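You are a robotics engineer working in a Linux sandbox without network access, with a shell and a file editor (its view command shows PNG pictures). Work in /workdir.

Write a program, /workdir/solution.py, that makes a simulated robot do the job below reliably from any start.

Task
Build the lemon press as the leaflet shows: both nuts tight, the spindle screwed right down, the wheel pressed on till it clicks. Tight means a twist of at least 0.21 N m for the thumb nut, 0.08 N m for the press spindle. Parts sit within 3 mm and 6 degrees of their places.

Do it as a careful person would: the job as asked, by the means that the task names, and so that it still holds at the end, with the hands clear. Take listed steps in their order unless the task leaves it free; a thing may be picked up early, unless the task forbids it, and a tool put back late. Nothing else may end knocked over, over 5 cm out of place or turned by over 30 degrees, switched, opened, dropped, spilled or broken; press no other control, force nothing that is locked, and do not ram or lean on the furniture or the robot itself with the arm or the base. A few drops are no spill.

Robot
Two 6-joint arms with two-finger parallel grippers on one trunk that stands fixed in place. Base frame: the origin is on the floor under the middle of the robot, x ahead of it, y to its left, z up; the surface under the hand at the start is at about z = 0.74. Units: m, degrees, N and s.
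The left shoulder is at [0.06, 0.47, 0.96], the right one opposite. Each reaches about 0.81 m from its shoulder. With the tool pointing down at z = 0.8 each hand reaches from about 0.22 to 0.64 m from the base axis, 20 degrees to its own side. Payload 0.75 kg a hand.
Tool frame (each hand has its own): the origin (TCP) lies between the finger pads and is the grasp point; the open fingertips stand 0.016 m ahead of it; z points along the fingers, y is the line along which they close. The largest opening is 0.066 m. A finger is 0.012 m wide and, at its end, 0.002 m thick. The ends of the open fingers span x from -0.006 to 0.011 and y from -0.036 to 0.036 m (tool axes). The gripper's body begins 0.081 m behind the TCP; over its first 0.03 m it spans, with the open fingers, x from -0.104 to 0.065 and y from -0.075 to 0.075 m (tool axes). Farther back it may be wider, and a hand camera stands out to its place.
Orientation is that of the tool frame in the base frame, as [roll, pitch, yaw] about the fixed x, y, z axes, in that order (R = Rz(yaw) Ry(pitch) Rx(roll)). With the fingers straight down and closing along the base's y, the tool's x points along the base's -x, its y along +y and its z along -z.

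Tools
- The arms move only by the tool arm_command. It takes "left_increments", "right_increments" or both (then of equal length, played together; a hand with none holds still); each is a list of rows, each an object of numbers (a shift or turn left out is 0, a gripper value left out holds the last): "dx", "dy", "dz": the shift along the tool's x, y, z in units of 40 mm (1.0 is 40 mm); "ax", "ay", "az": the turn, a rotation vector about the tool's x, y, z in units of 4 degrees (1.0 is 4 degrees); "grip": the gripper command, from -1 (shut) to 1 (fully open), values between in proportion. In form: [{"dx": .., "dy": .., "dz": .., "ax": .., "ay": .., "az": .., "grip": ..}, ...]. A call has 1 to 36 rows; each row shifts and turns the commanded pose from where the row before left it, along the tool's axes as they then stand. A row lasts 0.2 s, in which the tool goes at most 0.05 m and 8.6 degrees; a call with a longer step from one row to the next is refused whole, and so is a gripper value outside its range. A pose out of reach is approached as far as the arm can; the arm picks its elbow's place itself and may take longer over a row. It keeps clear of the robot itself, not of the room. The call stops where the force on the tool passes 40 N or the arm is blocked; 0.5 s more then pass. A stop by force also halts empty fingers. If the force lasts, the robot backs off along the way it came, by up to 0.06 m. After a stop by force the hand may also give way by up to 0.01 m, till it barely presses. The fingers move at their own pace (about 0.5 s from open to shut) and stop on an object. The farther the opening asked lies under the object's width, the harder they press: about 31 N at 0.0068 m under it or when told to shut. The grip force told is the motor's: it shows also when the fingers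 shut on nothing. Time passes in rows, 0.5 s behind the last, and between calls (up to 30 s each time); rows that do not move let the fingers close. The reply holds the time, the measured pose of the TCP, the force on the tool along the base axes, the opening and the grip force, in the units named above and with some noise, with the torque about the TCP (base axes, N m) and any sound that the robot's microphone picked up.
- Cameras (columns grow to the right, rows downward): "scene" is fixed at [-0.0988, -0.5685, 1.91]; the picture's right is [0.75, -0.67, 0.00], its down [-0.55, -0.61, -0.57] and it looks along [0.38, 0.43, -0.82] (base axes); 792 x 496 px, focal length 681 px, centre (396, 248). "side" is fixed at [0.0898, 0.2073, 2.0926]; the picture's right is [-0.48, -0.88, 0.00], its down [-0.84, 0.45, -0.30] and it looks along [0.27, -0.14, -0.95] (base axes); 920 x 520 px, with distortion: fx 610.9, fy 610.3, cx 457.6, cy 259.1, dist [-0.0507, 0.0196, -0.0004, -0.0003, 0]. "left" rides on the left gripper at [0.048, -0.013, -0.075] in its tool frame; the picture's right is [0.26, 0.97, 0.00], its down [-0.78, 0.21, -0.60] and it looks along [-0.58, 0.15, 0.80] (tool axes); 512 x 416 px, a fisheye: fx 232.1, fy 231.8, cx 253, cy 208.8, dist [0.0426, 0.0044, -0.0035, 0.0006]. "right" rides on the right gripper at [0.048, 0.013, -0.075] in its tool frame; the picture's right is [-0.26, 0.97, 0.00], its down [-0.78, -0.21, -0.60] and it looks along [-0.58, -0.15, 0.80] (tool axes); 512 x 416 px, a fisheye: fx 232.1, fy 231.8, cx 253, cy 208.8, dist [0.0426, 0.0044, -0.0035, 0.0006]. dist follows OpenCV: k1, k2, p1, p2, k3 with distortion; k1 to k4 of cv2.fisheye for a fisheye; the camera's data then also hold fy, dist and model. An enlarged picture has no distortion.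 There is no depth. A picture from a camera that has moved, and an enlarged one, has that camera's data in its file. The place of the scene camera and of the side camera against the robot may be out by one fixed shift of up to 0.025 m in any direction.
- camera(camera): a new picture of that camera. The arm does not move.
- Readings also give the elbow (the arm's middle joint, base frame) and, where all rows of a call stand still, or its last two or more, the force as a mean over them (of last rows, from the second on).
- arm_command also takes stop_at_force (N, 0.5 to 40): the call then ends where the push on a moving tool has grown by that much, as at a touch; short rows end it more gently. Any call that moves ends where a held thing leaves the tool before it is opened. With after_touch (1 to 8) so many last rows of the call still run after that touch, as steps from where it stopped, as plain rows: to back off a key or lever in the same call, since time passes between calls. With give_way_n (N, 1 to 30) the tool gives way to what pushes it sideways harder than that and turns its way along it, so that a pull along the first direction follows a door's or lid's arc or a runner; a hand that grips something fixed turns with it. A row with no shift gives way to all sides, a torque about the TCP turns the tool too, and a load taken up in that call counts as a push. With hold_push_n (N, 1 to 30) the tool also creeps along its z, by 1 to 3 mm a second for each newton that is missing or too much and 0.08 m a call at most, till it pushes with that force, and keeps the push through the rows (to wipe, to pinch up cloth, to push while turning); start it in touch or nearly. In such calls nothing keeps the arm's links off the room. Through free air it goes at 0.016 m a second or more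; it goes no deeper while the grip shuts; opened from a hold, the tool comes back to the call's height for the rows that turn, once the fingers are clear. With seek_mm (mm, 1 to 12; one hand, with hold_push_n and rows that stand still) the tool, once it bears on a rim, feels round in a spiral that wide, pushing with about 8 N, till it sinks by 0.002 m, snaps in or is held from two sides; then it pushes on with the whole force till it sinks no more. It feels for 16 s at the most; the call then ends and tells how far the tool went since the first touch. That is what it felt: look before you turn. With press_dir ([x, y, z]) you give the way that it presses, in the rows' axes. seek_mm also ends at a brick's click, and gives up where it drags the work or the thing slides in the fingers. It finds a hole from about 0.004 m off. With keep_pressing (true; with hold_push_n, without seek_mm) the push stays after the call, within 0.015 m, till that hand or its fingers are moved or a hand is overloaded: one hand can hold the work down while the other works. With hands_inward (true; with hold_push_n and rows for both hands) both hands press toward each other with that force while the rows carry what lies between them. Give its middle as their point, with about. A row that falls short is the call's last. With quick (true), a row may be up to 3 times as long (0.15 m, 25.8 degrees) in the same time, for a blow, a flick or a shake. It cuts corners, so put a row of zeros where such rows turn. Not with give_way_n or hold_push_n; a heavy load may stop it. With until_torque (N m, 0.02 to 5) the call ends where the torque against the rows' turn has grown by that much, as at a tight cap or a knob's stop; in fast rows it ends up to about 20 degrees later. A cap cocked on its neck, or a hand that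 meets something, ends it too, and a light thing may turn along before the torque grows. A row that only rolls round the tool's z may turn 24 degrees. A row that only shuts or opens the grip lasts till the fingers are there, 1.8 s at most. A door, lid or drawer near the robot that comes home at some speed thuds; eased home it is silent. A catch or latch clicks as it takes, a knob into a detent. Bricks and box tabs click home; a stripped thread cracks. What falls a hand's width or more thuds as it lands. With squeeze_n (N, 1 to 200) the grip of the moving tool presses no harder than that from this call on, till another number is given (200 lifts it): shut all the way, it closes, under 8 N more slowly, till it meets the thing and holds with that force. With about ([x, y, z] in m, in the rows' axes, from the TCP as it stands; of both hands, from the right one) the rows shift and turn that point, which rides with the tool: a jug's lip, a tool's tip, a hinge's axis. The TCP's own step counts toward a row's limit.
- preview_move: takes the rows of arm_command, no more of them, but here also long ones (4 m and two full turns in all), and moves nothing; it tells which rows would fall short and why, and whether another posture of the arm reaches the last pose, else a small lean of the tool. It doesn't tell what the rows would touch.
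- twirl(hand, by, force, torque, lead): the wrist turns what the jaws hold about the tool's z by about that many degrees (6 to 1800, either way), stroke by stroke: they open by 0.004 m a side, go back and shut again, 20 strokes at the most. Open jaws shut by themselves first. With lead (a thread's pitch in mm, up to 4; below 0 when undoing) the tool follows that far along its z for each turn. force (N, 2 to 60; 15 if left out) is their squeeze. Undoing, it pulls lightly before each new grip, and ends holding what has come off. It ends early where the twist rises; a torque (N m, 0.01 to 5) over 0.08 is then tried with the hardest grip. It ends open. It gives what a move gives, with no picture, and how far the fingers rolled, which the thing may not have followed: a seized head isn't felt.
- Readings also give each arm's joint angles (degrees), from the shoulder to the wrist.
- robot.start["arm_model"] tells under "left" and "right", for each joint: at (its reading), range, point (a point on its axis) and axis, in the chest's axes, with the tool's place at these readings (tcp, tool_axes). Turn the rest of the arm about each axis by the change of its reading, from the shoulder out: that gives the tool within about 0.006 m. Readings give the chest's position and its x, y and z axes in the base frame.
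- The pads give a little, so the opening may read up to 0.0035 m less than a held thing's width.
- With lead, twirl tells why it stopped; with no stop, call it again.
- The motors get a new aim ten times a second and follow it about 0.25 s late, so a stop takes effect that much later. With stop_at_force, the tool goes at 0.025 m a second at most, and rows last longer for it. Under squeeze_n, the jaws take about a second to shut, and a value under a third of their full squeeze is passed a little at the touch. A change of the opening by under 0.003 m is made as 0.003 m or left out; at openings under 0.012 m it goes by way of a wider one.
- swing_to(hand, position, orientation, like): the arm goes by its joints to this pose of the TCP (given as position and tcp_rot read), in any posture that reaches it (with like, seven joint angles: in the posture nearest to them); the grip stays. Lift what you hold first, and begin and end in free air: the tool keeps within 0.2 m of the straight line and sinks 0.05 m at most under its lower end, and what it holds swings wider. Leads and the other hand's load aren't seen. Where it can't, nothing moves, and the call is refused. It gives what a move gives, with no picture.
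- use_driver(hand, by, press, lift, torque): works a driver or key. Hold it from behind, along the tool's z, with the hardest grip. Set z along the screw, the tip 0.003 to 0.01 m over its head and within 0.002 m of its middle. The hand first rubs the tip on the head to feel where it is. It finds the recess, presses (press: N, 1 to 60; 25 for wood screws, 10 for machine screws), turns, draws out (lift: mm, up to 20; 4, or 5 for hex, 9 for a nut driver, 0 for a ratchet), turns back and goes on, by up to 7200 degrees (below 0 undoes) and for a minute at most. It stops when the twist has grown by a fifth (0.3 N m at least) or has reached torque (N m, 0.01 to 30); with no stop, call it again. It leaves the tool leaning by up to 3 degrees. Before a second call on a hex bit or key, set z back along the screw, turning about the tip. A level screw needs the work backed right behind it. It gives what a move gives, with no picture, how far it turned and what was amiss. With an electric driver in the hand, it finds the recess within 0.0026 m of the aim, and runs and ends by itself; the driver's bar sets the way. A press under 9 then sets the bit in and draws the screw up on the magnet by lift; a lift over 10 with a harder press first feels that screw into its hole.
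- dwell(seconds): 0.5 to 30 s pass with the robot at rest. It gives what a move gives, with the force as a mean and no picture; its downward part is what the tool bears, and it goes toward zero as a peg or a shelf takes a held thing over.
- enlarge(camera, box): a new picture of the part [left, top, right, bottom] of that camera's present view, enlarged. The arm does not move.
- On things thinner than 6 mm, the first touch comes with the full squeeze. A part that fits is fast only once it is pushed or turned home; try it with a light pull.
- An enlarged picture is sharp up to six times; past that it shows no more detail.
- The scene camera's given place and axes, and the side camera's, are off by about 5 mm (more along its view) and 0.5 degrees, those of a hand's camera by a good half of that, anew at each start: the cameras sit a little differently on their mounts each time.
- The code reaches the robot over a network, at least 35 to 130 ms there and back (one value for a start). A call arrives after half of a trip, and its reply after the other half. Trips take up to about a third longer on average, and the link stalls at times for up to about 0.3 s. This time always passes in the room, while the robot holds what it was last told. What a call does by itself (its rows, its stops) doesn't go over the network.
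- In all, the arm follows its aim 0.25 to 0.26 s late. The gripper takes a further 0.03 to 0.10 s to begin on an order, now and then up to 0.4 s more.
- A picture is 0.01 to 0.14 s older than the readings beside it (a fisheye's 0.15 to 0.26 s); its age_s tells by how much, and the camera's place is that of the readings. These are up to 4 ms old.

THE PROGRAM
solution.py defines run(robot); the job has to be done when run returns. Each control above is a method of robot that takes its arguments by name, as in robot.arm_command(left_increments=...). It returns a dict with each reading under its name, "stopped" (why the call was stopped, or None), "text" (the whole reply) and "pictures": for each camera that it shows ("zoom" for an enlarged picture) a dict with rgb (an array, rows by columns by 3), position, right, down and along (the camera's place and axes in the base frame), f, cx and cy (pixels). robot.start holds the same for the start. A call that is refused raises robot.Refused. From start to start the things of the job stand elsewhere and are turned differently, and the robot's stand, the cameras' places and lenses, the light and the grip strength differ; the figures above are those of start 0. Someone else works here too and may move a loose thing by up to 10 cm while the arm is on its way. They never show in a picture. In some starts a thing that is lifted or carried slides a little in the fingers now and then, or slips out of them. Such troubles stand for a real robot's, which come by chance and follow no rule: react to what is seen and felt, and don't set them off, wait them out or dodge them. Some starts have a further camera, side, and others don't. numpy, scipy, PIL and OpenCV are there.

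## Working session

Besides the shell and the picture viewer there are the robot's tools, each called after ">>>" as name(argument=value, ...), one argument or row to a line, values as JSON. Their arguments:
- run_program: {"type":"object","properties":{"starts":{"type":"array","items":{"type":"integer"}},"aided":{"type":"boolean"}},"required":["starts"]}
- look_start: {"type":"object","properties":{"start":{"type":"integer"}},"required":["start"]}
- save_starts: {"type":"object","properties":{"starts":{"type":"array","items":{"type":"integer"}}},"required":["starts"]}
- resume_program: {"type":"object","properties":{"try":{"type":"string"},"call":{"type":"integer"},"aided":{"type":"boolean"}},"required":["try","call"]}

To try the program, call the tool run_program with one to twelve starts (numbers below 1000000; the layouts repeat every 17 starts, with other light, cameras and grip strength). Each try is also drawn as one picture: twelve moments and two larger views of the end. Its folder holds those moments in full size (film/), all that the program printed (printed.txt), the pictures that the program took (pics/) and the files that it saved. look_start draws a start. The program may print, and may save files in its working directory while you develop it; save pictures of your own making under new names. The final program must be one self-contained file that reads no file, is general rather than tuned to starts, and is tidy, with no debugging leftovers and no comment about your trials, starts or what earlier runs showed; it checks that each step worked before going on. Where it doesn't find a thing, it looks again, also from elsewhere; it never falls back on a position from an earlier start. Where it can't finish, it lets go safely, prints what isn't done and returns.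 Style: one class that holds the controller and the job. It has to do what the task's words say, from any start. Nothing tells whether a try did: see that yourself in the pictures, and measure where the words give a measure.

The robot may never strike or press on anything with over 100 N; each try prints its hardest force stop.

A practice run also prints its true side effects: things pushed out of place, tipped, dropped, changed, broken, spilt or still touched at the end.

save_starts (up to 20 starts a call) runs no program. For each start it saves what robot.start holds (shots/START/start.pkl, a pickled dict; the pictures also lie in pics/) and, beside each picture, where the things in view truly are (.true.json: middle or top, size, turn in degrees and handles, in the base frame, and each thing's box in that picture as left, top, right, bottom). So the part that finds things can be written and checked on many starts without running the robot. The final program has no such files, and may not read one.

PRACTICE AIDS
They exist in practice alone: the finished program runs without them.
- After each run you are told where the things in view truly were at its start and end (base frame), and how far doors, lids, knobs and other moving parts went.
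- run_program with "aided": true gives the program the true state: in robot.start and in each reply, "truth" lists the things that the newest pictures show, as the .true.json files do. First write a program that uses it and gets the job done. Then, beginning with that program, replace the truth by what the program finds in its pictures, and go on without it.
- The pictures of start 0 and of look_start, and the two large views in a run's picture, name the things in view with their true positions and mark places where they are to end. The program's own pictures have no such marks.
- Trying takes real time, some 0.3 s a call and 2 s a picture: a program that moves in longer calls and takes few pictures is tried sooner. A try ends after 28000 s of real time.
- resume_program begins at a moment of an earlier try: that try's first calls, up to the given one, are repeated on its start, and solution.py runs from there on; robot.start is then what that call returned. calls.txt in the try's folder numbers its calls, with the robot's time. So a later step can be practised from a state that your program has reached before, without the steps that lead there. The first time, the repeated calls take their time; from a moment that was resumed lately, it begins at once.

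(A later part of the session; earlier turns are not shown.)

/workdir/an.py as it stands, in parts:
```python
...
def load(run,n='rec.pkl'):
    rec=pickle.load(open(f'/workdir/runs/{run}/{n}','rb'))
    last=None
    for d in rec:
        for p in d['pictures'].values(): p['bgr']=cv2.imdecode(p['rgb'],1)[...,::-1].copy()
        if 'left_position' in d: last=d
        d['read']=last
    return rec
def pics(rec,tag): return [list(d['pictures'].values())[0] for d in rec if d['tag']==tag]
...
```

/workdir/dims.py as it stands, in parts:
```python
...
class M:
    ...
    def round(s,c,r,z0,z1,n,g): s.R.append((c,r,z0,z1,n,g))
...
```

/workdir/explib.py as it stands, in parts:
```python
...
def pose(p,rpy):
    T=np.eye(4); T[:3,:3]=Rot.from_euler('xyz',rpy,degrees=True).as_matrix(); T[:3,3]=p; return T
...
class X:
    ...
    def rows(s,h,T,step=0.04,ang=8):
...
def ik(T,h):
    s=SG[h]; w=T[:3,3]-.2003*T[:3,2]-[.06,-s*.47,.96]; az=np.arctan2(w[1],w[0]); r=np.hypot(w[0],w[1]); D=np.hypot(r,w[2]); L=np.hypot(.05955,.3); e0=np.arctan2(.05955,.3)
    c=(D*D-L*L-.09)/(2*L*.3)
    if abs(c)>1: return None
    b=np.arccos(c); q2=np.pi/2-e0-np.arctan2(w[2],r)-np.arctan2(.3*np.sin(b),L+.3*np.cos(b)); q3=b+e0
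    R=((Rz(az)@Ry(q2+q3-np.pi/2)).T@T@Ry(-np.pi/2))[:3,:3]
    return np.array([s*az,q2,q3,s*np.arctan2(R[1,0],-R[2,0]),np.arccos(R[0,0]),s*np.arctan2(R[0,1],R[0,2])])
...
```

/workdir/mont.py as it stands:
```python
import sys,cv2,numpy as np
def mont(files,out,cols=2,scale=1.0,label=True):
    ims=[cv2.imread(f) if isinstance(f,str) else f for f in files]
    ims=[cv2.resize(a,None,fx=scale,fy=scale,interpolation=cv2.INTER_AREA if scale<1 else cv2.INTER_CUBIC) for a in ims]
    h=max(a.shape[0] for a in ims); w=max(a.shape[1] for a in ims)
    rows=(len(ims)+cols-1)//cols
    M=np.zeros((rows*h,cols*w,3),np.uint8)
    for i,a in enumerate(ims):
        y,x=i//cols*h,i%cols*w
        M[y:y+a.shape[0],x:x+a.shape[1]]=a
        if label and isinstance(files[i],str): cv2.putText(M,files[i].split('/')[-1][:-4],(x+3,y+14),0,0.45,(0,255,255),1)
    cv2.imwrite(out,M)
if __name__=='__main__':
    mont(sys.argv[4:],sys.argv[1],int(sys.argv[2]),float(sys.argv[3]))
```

```bash
cd /workdir
cat > t6.py <<'EOF'
from an import *
import explib as E
for run in('008_start5','008_start9','008_start13'):
    r=load(run)
    for h in E.SG:
        prev=None; rows=[]; sm=[]
        for d in r:
            if h+'_position' not in d: continue
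            q=E.ik(E.pose(d[h+'_position'],d[h+'_tcp_rot']),h); qc=E.ik(d['cmd'][h],h)
            if d['tag']=='pre' and np.abs(qc-prev[1]).max()>1e-4: rows.append([np.degrees(qc-prev[1]),np.degrees(qc-q),np.degrees(q)]); flag=1
            elif d['tag']=='move' and prev[2]=='pre' and rows and len(rows[-1])==3: rows[-1].append(np.degrees(qc-q))
            if d['tag']=='small' and np.abs(qc-prev[1]).max()>1e-4: sm.append([np.degrees(qc-prev[1]),np.degrees(qc-q),np.degrees(q-prev[0])])
            prev=(q,qc,d['tag'])
        A=np.array([x for x in rows if len(x)==4]); sm=np.array(sm)
        print(run,h)
        for name,k in(('pre',1),('dwell',3)):
            print('  ',name,' | '.join('%+.2f(%.2f) %+.2f(%.2f)'%(A[A[:,0,j]>3,k,j].mean(),A[A[:,0,j]>3,k,j].std(),A[A[:,0,j]<-3,k,j].mean(),A[A[:,0,j]<-3,k,j].std()) for j in range(6)))
        print('   small',' | '.join('%+.2f(%.2f) %+.2f(%.2f)'%(sm[sm[:,2,j]>.3,1,j].mean(),sm[sm[:,2,j]>.3,1,j].std(),sm[sm[:,2,j]<-.3,1,j].mean(),sm[sm[:,2,j]<-.3,1,j].std()) for j in range(6)))
        if run=='008_start9' and h=='left':
            for a in A[:14]: print(np.round(a[0,1:3]),np.round(a[3,1:3],2),np.round(a[2,1:3]))
r=load('008_start9'); mont([p['bgr'][:,150:650] for p in pics(r,'hand')[:6]],'v/a.png',3)
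EOF
python3 t6.py 2>/dev/null
```

```text
008_start5 left
   pre +0.09(0.14) -0.09(0.12) | -0.23(0.15) -2.02(0.34) | +0.10(0.11) -0.98(0.37) | +0.20(0.22) -0.02(0.22) | +0.18(0.17) -0.29(0.19) | +0.17(0.28) -0.28(0.27)
   dwell +0.07(0.14) -0.08(0.13) | -0.24(0.14) -1.97(0.34) | +0.02(0.10) -0.92(0.37) | +0.21(0.21) -0.02(0.22) | +0.18(0.18) -0.24(0.19) | +0.16(0.30) -0.26(0.28)
   small +0.11(0.10) -0.09(0.09) | -0.10(0.11) -2.03(0.48) | -0.29(0.29) -0.90(0.40) | +0.26(0.08) -0.03(0.12) | +0.12(0.33) -0.22(0.22) | +0.14(0.10) -0.18(0.14)
008_start5 right
   pre +0.16(0.13) -0.14(0.13) | -0.23(0.17) -1.84(0.27) | -0.08(0.19) -0.77(0.33) | +0.06(0.17) -0.20(0.18) | +0.20(0.28) -0.30(0.25) | +0.16(0.22) -0.13(0.27)
   dwell +0.15(0.13) -0.12(0.14) | -0.25(0.17) -1.78(0.26) | -0.15(0.23) -0.72(0.35) | +0.04(0.18) -0.19(0.18) | +0.20(0.30) -0.27(0.31) | +0.18(0.22) -0.13(0.29)
   small +0.13(0.07) -0.26(0.09) | -0.19(0.17) -2.22(0.45) | -0.34(0.37) -0.90(0.25) | +0.25(0.09) -0.04(0.09) | +0.35(0.21) -0.09(0.25) | +0.14(0.18) -0.30(0.17)
008_start9 left
   pre +0.20(0.10) -0.13(0.13) | -0.30(0.24) -2.26(0.43) | +0.11(0.23) -0.66(0.37) | +0.03(0.15) -0.11(0.25) | +0.22(0.23) -0.35(0.22) | +0.33(0.17) -0.05(0.27)
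   dwell +0.20(0.10) -0.11(0.13) | -0.33(0.23) -2.23(0.42) | +0.07(0.23) -0.59(0.36) | +0.02(0.14) -0.15(0.20) | +0.21(0.23) -0.36(0.22) | +0.33(0.16) -0.03(0.22)
   small +0.22(0.11) -0.07(0.07) | -0.34(0.12) -2.42(0.44) | +0.05(0.23) -0.49(0.22) | +0.18(0.14) -0.11(0.09) | +0.15(0.16) -0.33(0.24) | +0.23(0.13) -0.14(0.12)
[ 40. -28.] [-0.37 -0.48] [12. 96.]
[ 19. -26.] [-0.49 -0.49] [32. 70.]
[-41.  64.] [-1.76 -0.02] [ -7. 133.]
[ 32. -48.] [-0.38 -0.63] [23. 86.]
[-14.  31.] [-2.21  0.11] [ 10. 116.]
[ 14. -24.] [-0.2  -0.56] [22. 93.]
[-22.  30.] [-1.84 -0.13] [  2. 122.]
[ 32. -55.] [-0.28 -0.63] [32. 68.]
[-6.  6.] [-2.78  0.23] [29. 73.]
[-9. 19.] [-2.77  0.56] [19. 92.]
[-18.  27.] [-2.01  0.05] [  1. 120.]
[-4.  5.] [-2.02  0.27] [ -4. 125.]
[ 15. -21.] [-0.17 -0.59] [ 10. 105.]
[-5. 12.] [-1.65 -0.42] [  6. 117.]
008_start9 right
   pre +0.15(0.18) -0.11(0.14) | -0.22(0.18) -1.83(0.27) | -0.09(0.09) -0.91(0.35) | +0.04(0.43) -0.19(0.21) | +0.24(0.23) -0.18(0.21) | +0.32(0.43) -0.17(0.28)
   dwell +0.13(0.17) -0.10(0.14) | -0.26(0.19) -1.80(0.26) | -0.14(0.09) -0.80(0.38) | +0.10(0.28) -0.18(0.23) | +0.18(0.24) -0.16(0.22) | +0.26(0.31) -0.19(0.28)
   small +0.08(0.12) -0.13(0.13) | -0.04(0.17) -1.87(0.29) | -0.35(0.28) -1.14(0.29) | +0.29(0.14) -0.09(0.12) | +0.37(0.15) +0.00(0.22) | +0.22(0.19) -0.10(0.18)
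008_start13 left
   pre +0.13(0.10) -0.14(0.09) | -0.33(0.11) -1.95(0.39) | -0.02(0.11) -0.81(0.22) | +0.24(0.17) -0.14(0.21) | +0.35(0.21) -0.06(0.13) | +0.19(0.22) -0.24(0.23)
   dwell +0.11(0.09) -0.13(0.09) | -0.34(0.09) -1.93(0.39) | -0.04(0.13) -0.76(0.20) | +0.23(0.18) -0.12(0.20) | +0.31(0.19) -0.03(0.16) | +0.17(0.20) -0.24(0.25)
   small +0.22(0.09) -0.06(0.10) | -0.16(0.16) -2.19(0.35) | -0.17(0.27) -0.76(0.21) | +0.15(0.11) -0.21(0.17) | +0.24(0.10) -0.13(0.22) | +0.30(0.12) +0.00(0.17)
008_start13 right
   pre +0.12(0.10) -0.12(0.05) | -0.35(0.11) -2.12(0.27) | +0.03(0.05) -0.51(0.17) | +0.04(0.18) -0.15(0.18) | +0.13(0.19) -0.26(0.19) | +0.12(0.23) -0.07(0.16)
   dwell +0.11(0.09) -0.10(0.06) | -0.36(0.10) -2.09(0.25) | -0.02(0.06) -0.47(0.16) | +0.03(0.19) -0.10(0.20) | +0.12(0.18) -0.23(0.18) | +0.07(0.22) -0.07(0.16)
   small +0.08(0.08) -0.22(0.08) | -0.02(0.11) -2.06(0.28) | -0.33(0.37) -0.91(0.21) | +0.12(0.08) -0.16(0.14) | +0.35(0.21) +0.17(0.25) | +0.17(0.14) -0.01(0.12)
```

View /workdir/v/a.png

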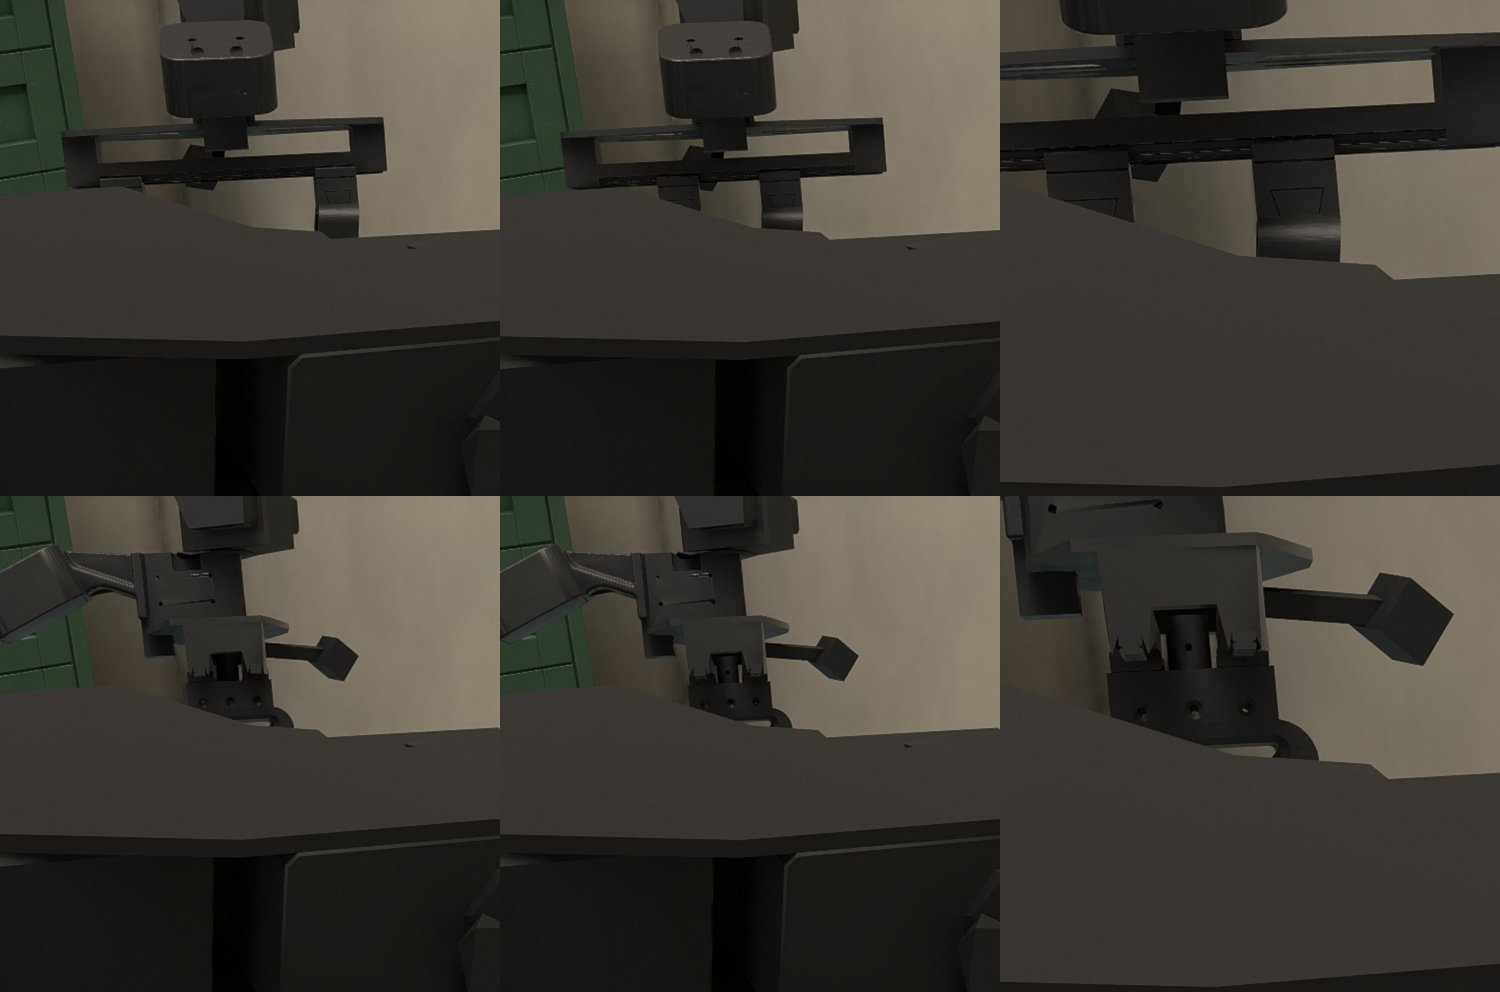

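```bash
cd /workdir && ls -la && cat explib.py && cat an.py
```

```text
total 108
drwxr-xr-x  7 agent agent  4096 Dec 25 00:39 .
drwxr-xr-x 22 root  root   4096 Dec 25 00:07 ..
-rw-r--r--  1 agent agent  1745 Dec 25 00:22 an.py
-rw-r--r--  1 agent agent 11986 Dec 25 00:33 dims.py
-rw-r--r--  1 agent agent  1727 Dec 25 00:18 exp1.py
-rw-r--r--  1 agent agent   846 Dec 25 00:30 exp2.py
-rw-r--r--  1 agent agent  2021 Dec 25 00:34 exp3.py
-rw-r--r--  1 agent agent  4633 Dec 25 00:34 explib.py
-rw-r--r--  1 agent agent  1651 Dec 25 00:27 kin.py
-rw-r--r--  1 agent agent   754 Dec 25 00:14 mont.py
drwxr-xr-x  2 agent agent  4096 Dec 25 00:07 pics
drwxr-xr-x 14 agent agent  4096 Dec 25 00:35 runs
drwxr-xr-x 19 agent agent  4096 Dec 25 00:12 shots
-rw-r--r--  1 agent agent  6654 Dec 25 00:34 solution.py
drwxr-xr-x  3 agent agent  4096 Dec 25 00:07 start0
-rw-r--r--  1 agent agent   819 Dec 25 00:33 t1.py
-rw-r--r--  1 agent agent  2107 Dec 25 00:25 t2.py
-rw-r--r--  1 agent agent  1731 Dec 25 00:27 t3.py
-rw-r--r--  1 agent agent   990 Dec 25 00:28 t4.py
-rw-r--r--  1 agent agent   912 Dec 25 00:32 t5.py
-rw-r--r--  1 agent agent  1497 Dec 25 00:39 t6.py
drwxr-xr-x  2 agent agent  4096 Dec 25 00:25 v
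import numpy as np, cv2, pickle, time
from scipy.spatial.transform import Rotation as Rot
def pose(p,rpy):
    T=np.eye(4); T[:3,:3]=Rot.from_euler('xyz',rpy,degrees=True).as_matrix(); T[:3,3]=p; return T
def down(p,yaw=0,pitch=0,roll=0):
    T=pose(p,[180,0,180]); T[:3,:3]=Rot.from_euler('z',yaw,degrees=True).as_matrix()@T[:3,:3]@Rot.from_euler('yx',[pitch,roll],degrees=True).as_matrix(); return T
class X:
    def __init__(s,robot):
        s.r=robot; s.last=robot.start; s.rec=[]
        s.cmd={h:pose(robot.start[h+'_position'],robot.start[h+'_tcp_rot']) for h in ('left','right')}
        s.note('start',robot.start)
    def note(s,tag,r):
        d={k:v for k,v in r.items() if k not in('pictures',)}
        d['tag']=tag; d['cmd']={h:T.copy() for h,T in s.cmd.items()}
        d['pictures']={c:dict(p,rgb=cv2.imencode('.png',p['rgb'])[1]) for c,p in r.get('pictures',{}).items()}
        s.rec.append(d)
        if 'left_position' in r: s.last=r
        return r
    def swing(s,h,T,tag='swing'):
        r=s.r.swing_to(hand=h,position=T[:3,3].tolist(),orientation=Rot.from_matrix(T[:3,:3]).as_euler('xyz',degrees=True).tolist())
        s.cmd[h]=T.copy(); return s.note(tag,r)
    def rows(s,h,T,step=0.04,ang=8):
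        A=s.cmd[h]; d=T[:3,3]-A[:3,3]; w=Rot.from_matrix(A[:3,:3].T@T[:3,:3]).as_rotvec()
        n=int(max(1,np.ceil(np.linalg.norm(d)/step),np.ceil(np.degrees(np.linalg.norm(w))/ang)))
        R=A[:3,:3]; out=[]
        for i in range(n):
            v=R.T@d/n/0.04; a=np.degrees(w)/n/4
            out.append(dict(dx=v[0],dy=v[1],dz=v[2],ax=a[0],ay=a[1],az=a[2])); R=R@Rot.from_rotvec(w/n).as_matrix()
        s.cmd[h]=T.copy()
        return [{k:float(v) for k,v in o.items()} for o in out]
    def move(s,h,T,tag='move',grip=None,still=1,step=0.04,ang=8,**k):
        rows=s.rows(h,T,step,ang)+[{'dx':0.0} for _ in range(still)]
        if grip is not None: rows[0]['grip']=grip
        for i in range(0,len(rows),36):
            r=s.r.arm_command(**{h+'_increments':rows[i:i+36]},**k)
        return s.note(tag,r)
    def grip(s,h,g,tag='grip',**k):
        return s.note(tag,s.r.arm_command(**{h+'_increments':[{'grip':g}]},**k))
    def cam(s,c,tag='cam'):
        return s.note(tag,s.r.camera(camera=c))
    def zoom(s,c,box,tag='zoom'):
        return s.note(tag,s.r.enlarge(camera=c,box=[int(b) for b in box]))
    def zoom_at(s,c,P,half,tag='zoom'):
        p=s.r.start['pictures'][c]; d=np.array(P)-p['position']; z=d@p['along']
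        u=p['cx']+p['f']*(d@p['right'])/z; v=p['cy']+p['f']*(d@p['down'])/z
        H,W=p['rgb'].shape[:2]; hh=half*p['f']/z; hw=hh*W/H
        u=min(max(u,hw),W-hw); v=min(max(v,hh),H-hh)
        return s.zoom(c,[u-hw,v-hh,u+hw,v+hh],tag)
    def save(s,n='rec.pkl'): pickle.dump(s.rec,open(n,'wb'))
def Rz(a): c,s=np.cos(a),np.sin(a); return np.array([[c,-s,0,0],[s,c,0,0],[0,0,1,0],[0,0,0,1.]])
def Ry(a): c,s=np.cos(a),np.sin(a); return np.array([[c,0,s,0],[0,1,0,0],[-s,0,c,0],[0,0,0,1.]])
def Rx(a): c,s=np.cos(a),np.sin(a); return np.array([[1,0,0,0],[0,c,-s,0],[0,s,c,0],[0,0,0,1.]])
def Tr(x,y,z): T=np.eye(4);T[:3,3]=x,y,z;return T
SG={'left':-1,'right':1}
def fk(q,h):
    s=SG[h]; return Tr(.06,-s*.47,.96)@Rz(s*q[0])@Ry(q[1])@Tr(.05955,0,.3)@Ry(q[2]-np.pi/2)@Tr(.3,0,0)@Rx(s*q[3])@Ry(q[4])@Rx(s*q[5])@Tr(.2003,0,0)@Ry(np.pi/2)
def ik(T,h):
    s=SG[h]; w=T[:3,3]-.2003*T[:3,2]-[.06,-s*.47,.96]; az=np.arctan2(w[1],w[0]); r=np.hypot(w[0],w[1]); D=np.hypot(r,w[2]); L=np.hypot(.05955,.3); e0=np.arctan2(.05955,.3)
    c=(D*D-L*L-.09)/(2*L*.3)
    if abs(c)>1: return None
    b=np.arccos(c); q2=np.pi/2-e0-np.arctan2(w[2],r)-np.arctan2(.3*np.sin(b),L+.3*np.cos(b)); q3=b+e0
    R=((Rz(az)@Ry(q2+q3-np.pi/2)).T@T@Ry(-np.pi/2))[:3,:3]
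    return np.array([s*az,q2,q3,s*np.arctan2(R[1,0],-R[2,0]),np.arccos(R[0,0]),s*np.arctan2(R[0,1],R[0,2])])
def okq(q): return q is not None and np.degrees(q[2])>24 and 15<np.degrees(q[4])<120 and abs(np.degrees(q[5]))<168 and abs(np.degrees(q[3]))<80 and np.degrees(q[1])<66
def lean(p,h,tilt,twist,side=0):
    az=np.arctan2(p[1]+SG[h]*.47,p[0]-.06); T=Rz(az)@Rx(np.radians(side))@Ry(np.radians(180-tilt))@Rz(np.radians(twist)); T[:3,3]=p; return T
def jmove(x,h,T,tag='move',still=1,grip=None):
    q0=ik(x.cmd[h],h); q1=ik(T,h); n=int(np.ceil(max(np.abs(q1-q0).max()/np.radians(7),np.linalg.norm(T[:3,3]-x.cmd[h][:3,3])/.035)))+0; rows=[]
    for i in range(1,n+1): rows+=x.rows(h,fk(q0+(q1-q0)*i/n,h),.048,8.4)
    rows+=[{'dx':0.0} for _ in range(still)]
    if grip is not None: rows[0]['grip']=grip
    for i in range(0,len(rows),36): r=x.r.arm_command(**{h+'_increments':rows[i:i+36]})
    return x.note(tag,r)
import pickle,cv2,numpy as np
from mont import mont
from scipy.spatial.transform import Rotation as Rot
np.set_printoptions(precision=4,suppress=True,linewidth=160)
def load(run,n='rec.pkl'):
    rec=pickle.load(open(f'/workdir/runs/{run}/{n}','rb'))
    last=None
    for d in rec:
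        for p in d['pictures'].values(): p['bgr']=cv2.imdecode(p['rgb'],1)[...,::-1].copy()
        if 'left_position' in d: last=d
        d['read']=last
    return rec
def pics(rec,tag): return [list(d['pictures'].values())[0] for d in rec if d['tag']==tag]
def proj(p,P):
    d=np.asarray(P,float)-p['position']; x,y,z=d@p['right'],d@p['down'],d@p['along']
    if p.get('model')=='fisheye':
        r=np.hypot(x,y)+1e-12; t=np.arctan2(r,z); k=p['dist']; td=t*(1+k[0]*t**2+k[1]*t**4+k[2]*t**6+k[3]*t**8)
        return np.stack([p['cx']+p['f']*x/r*td,p['cy']+p['fy']*y/r*td],-1)
    return np.stack([p['cx']+p['f']*x/z,p['cy']+p['f']*y/z],-1)
def rect(p,c,yaw,z,hx,hy,res,grid=0.01):
    u=np.arange(-hx,hx+1e-9,res); v=np.arange(hy,-hy-1e-9,-res); U,V=np.meshgrid(u,v); a=np.radians(yaw)
    P=np.stack([c[0]+U*np.cos(a)-V*np.sin(a),c[1]+U*np.sin(a)+V*np.cos(a),U*0+z],-1)
    m=proj(p,P).astype(np.float32); im=cv2.remap(p['bgr'],m[...,0],m[...,1],cv2.INTER_CUBIC)
    if grid:
        o=im.copy()
        for g in np.arange(-30,31)*grid:
            x=int(round((g+hx)/res)); y=int(round((hy-g)/res)); col=(0,0,255) if abs(g)<1e-6 else (0,255,255)
            cv2.line(o,(x,0),(x,im.shape[0]),col,1); cv2.line(o,(0,y),(im.shape[1],y),col,1)
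        im=cv2.addWeighted(im,0.75,o,0.25,0)
    return im
def unproj(p,uv,z):
    d=p['along']+p['right']*(uv[0]-p['cx'])/p['f']+p['down']*(uv[1]-p['cy'])/p['f']
    return p['position']+d*(z-p['position'][2])/d[2]
```

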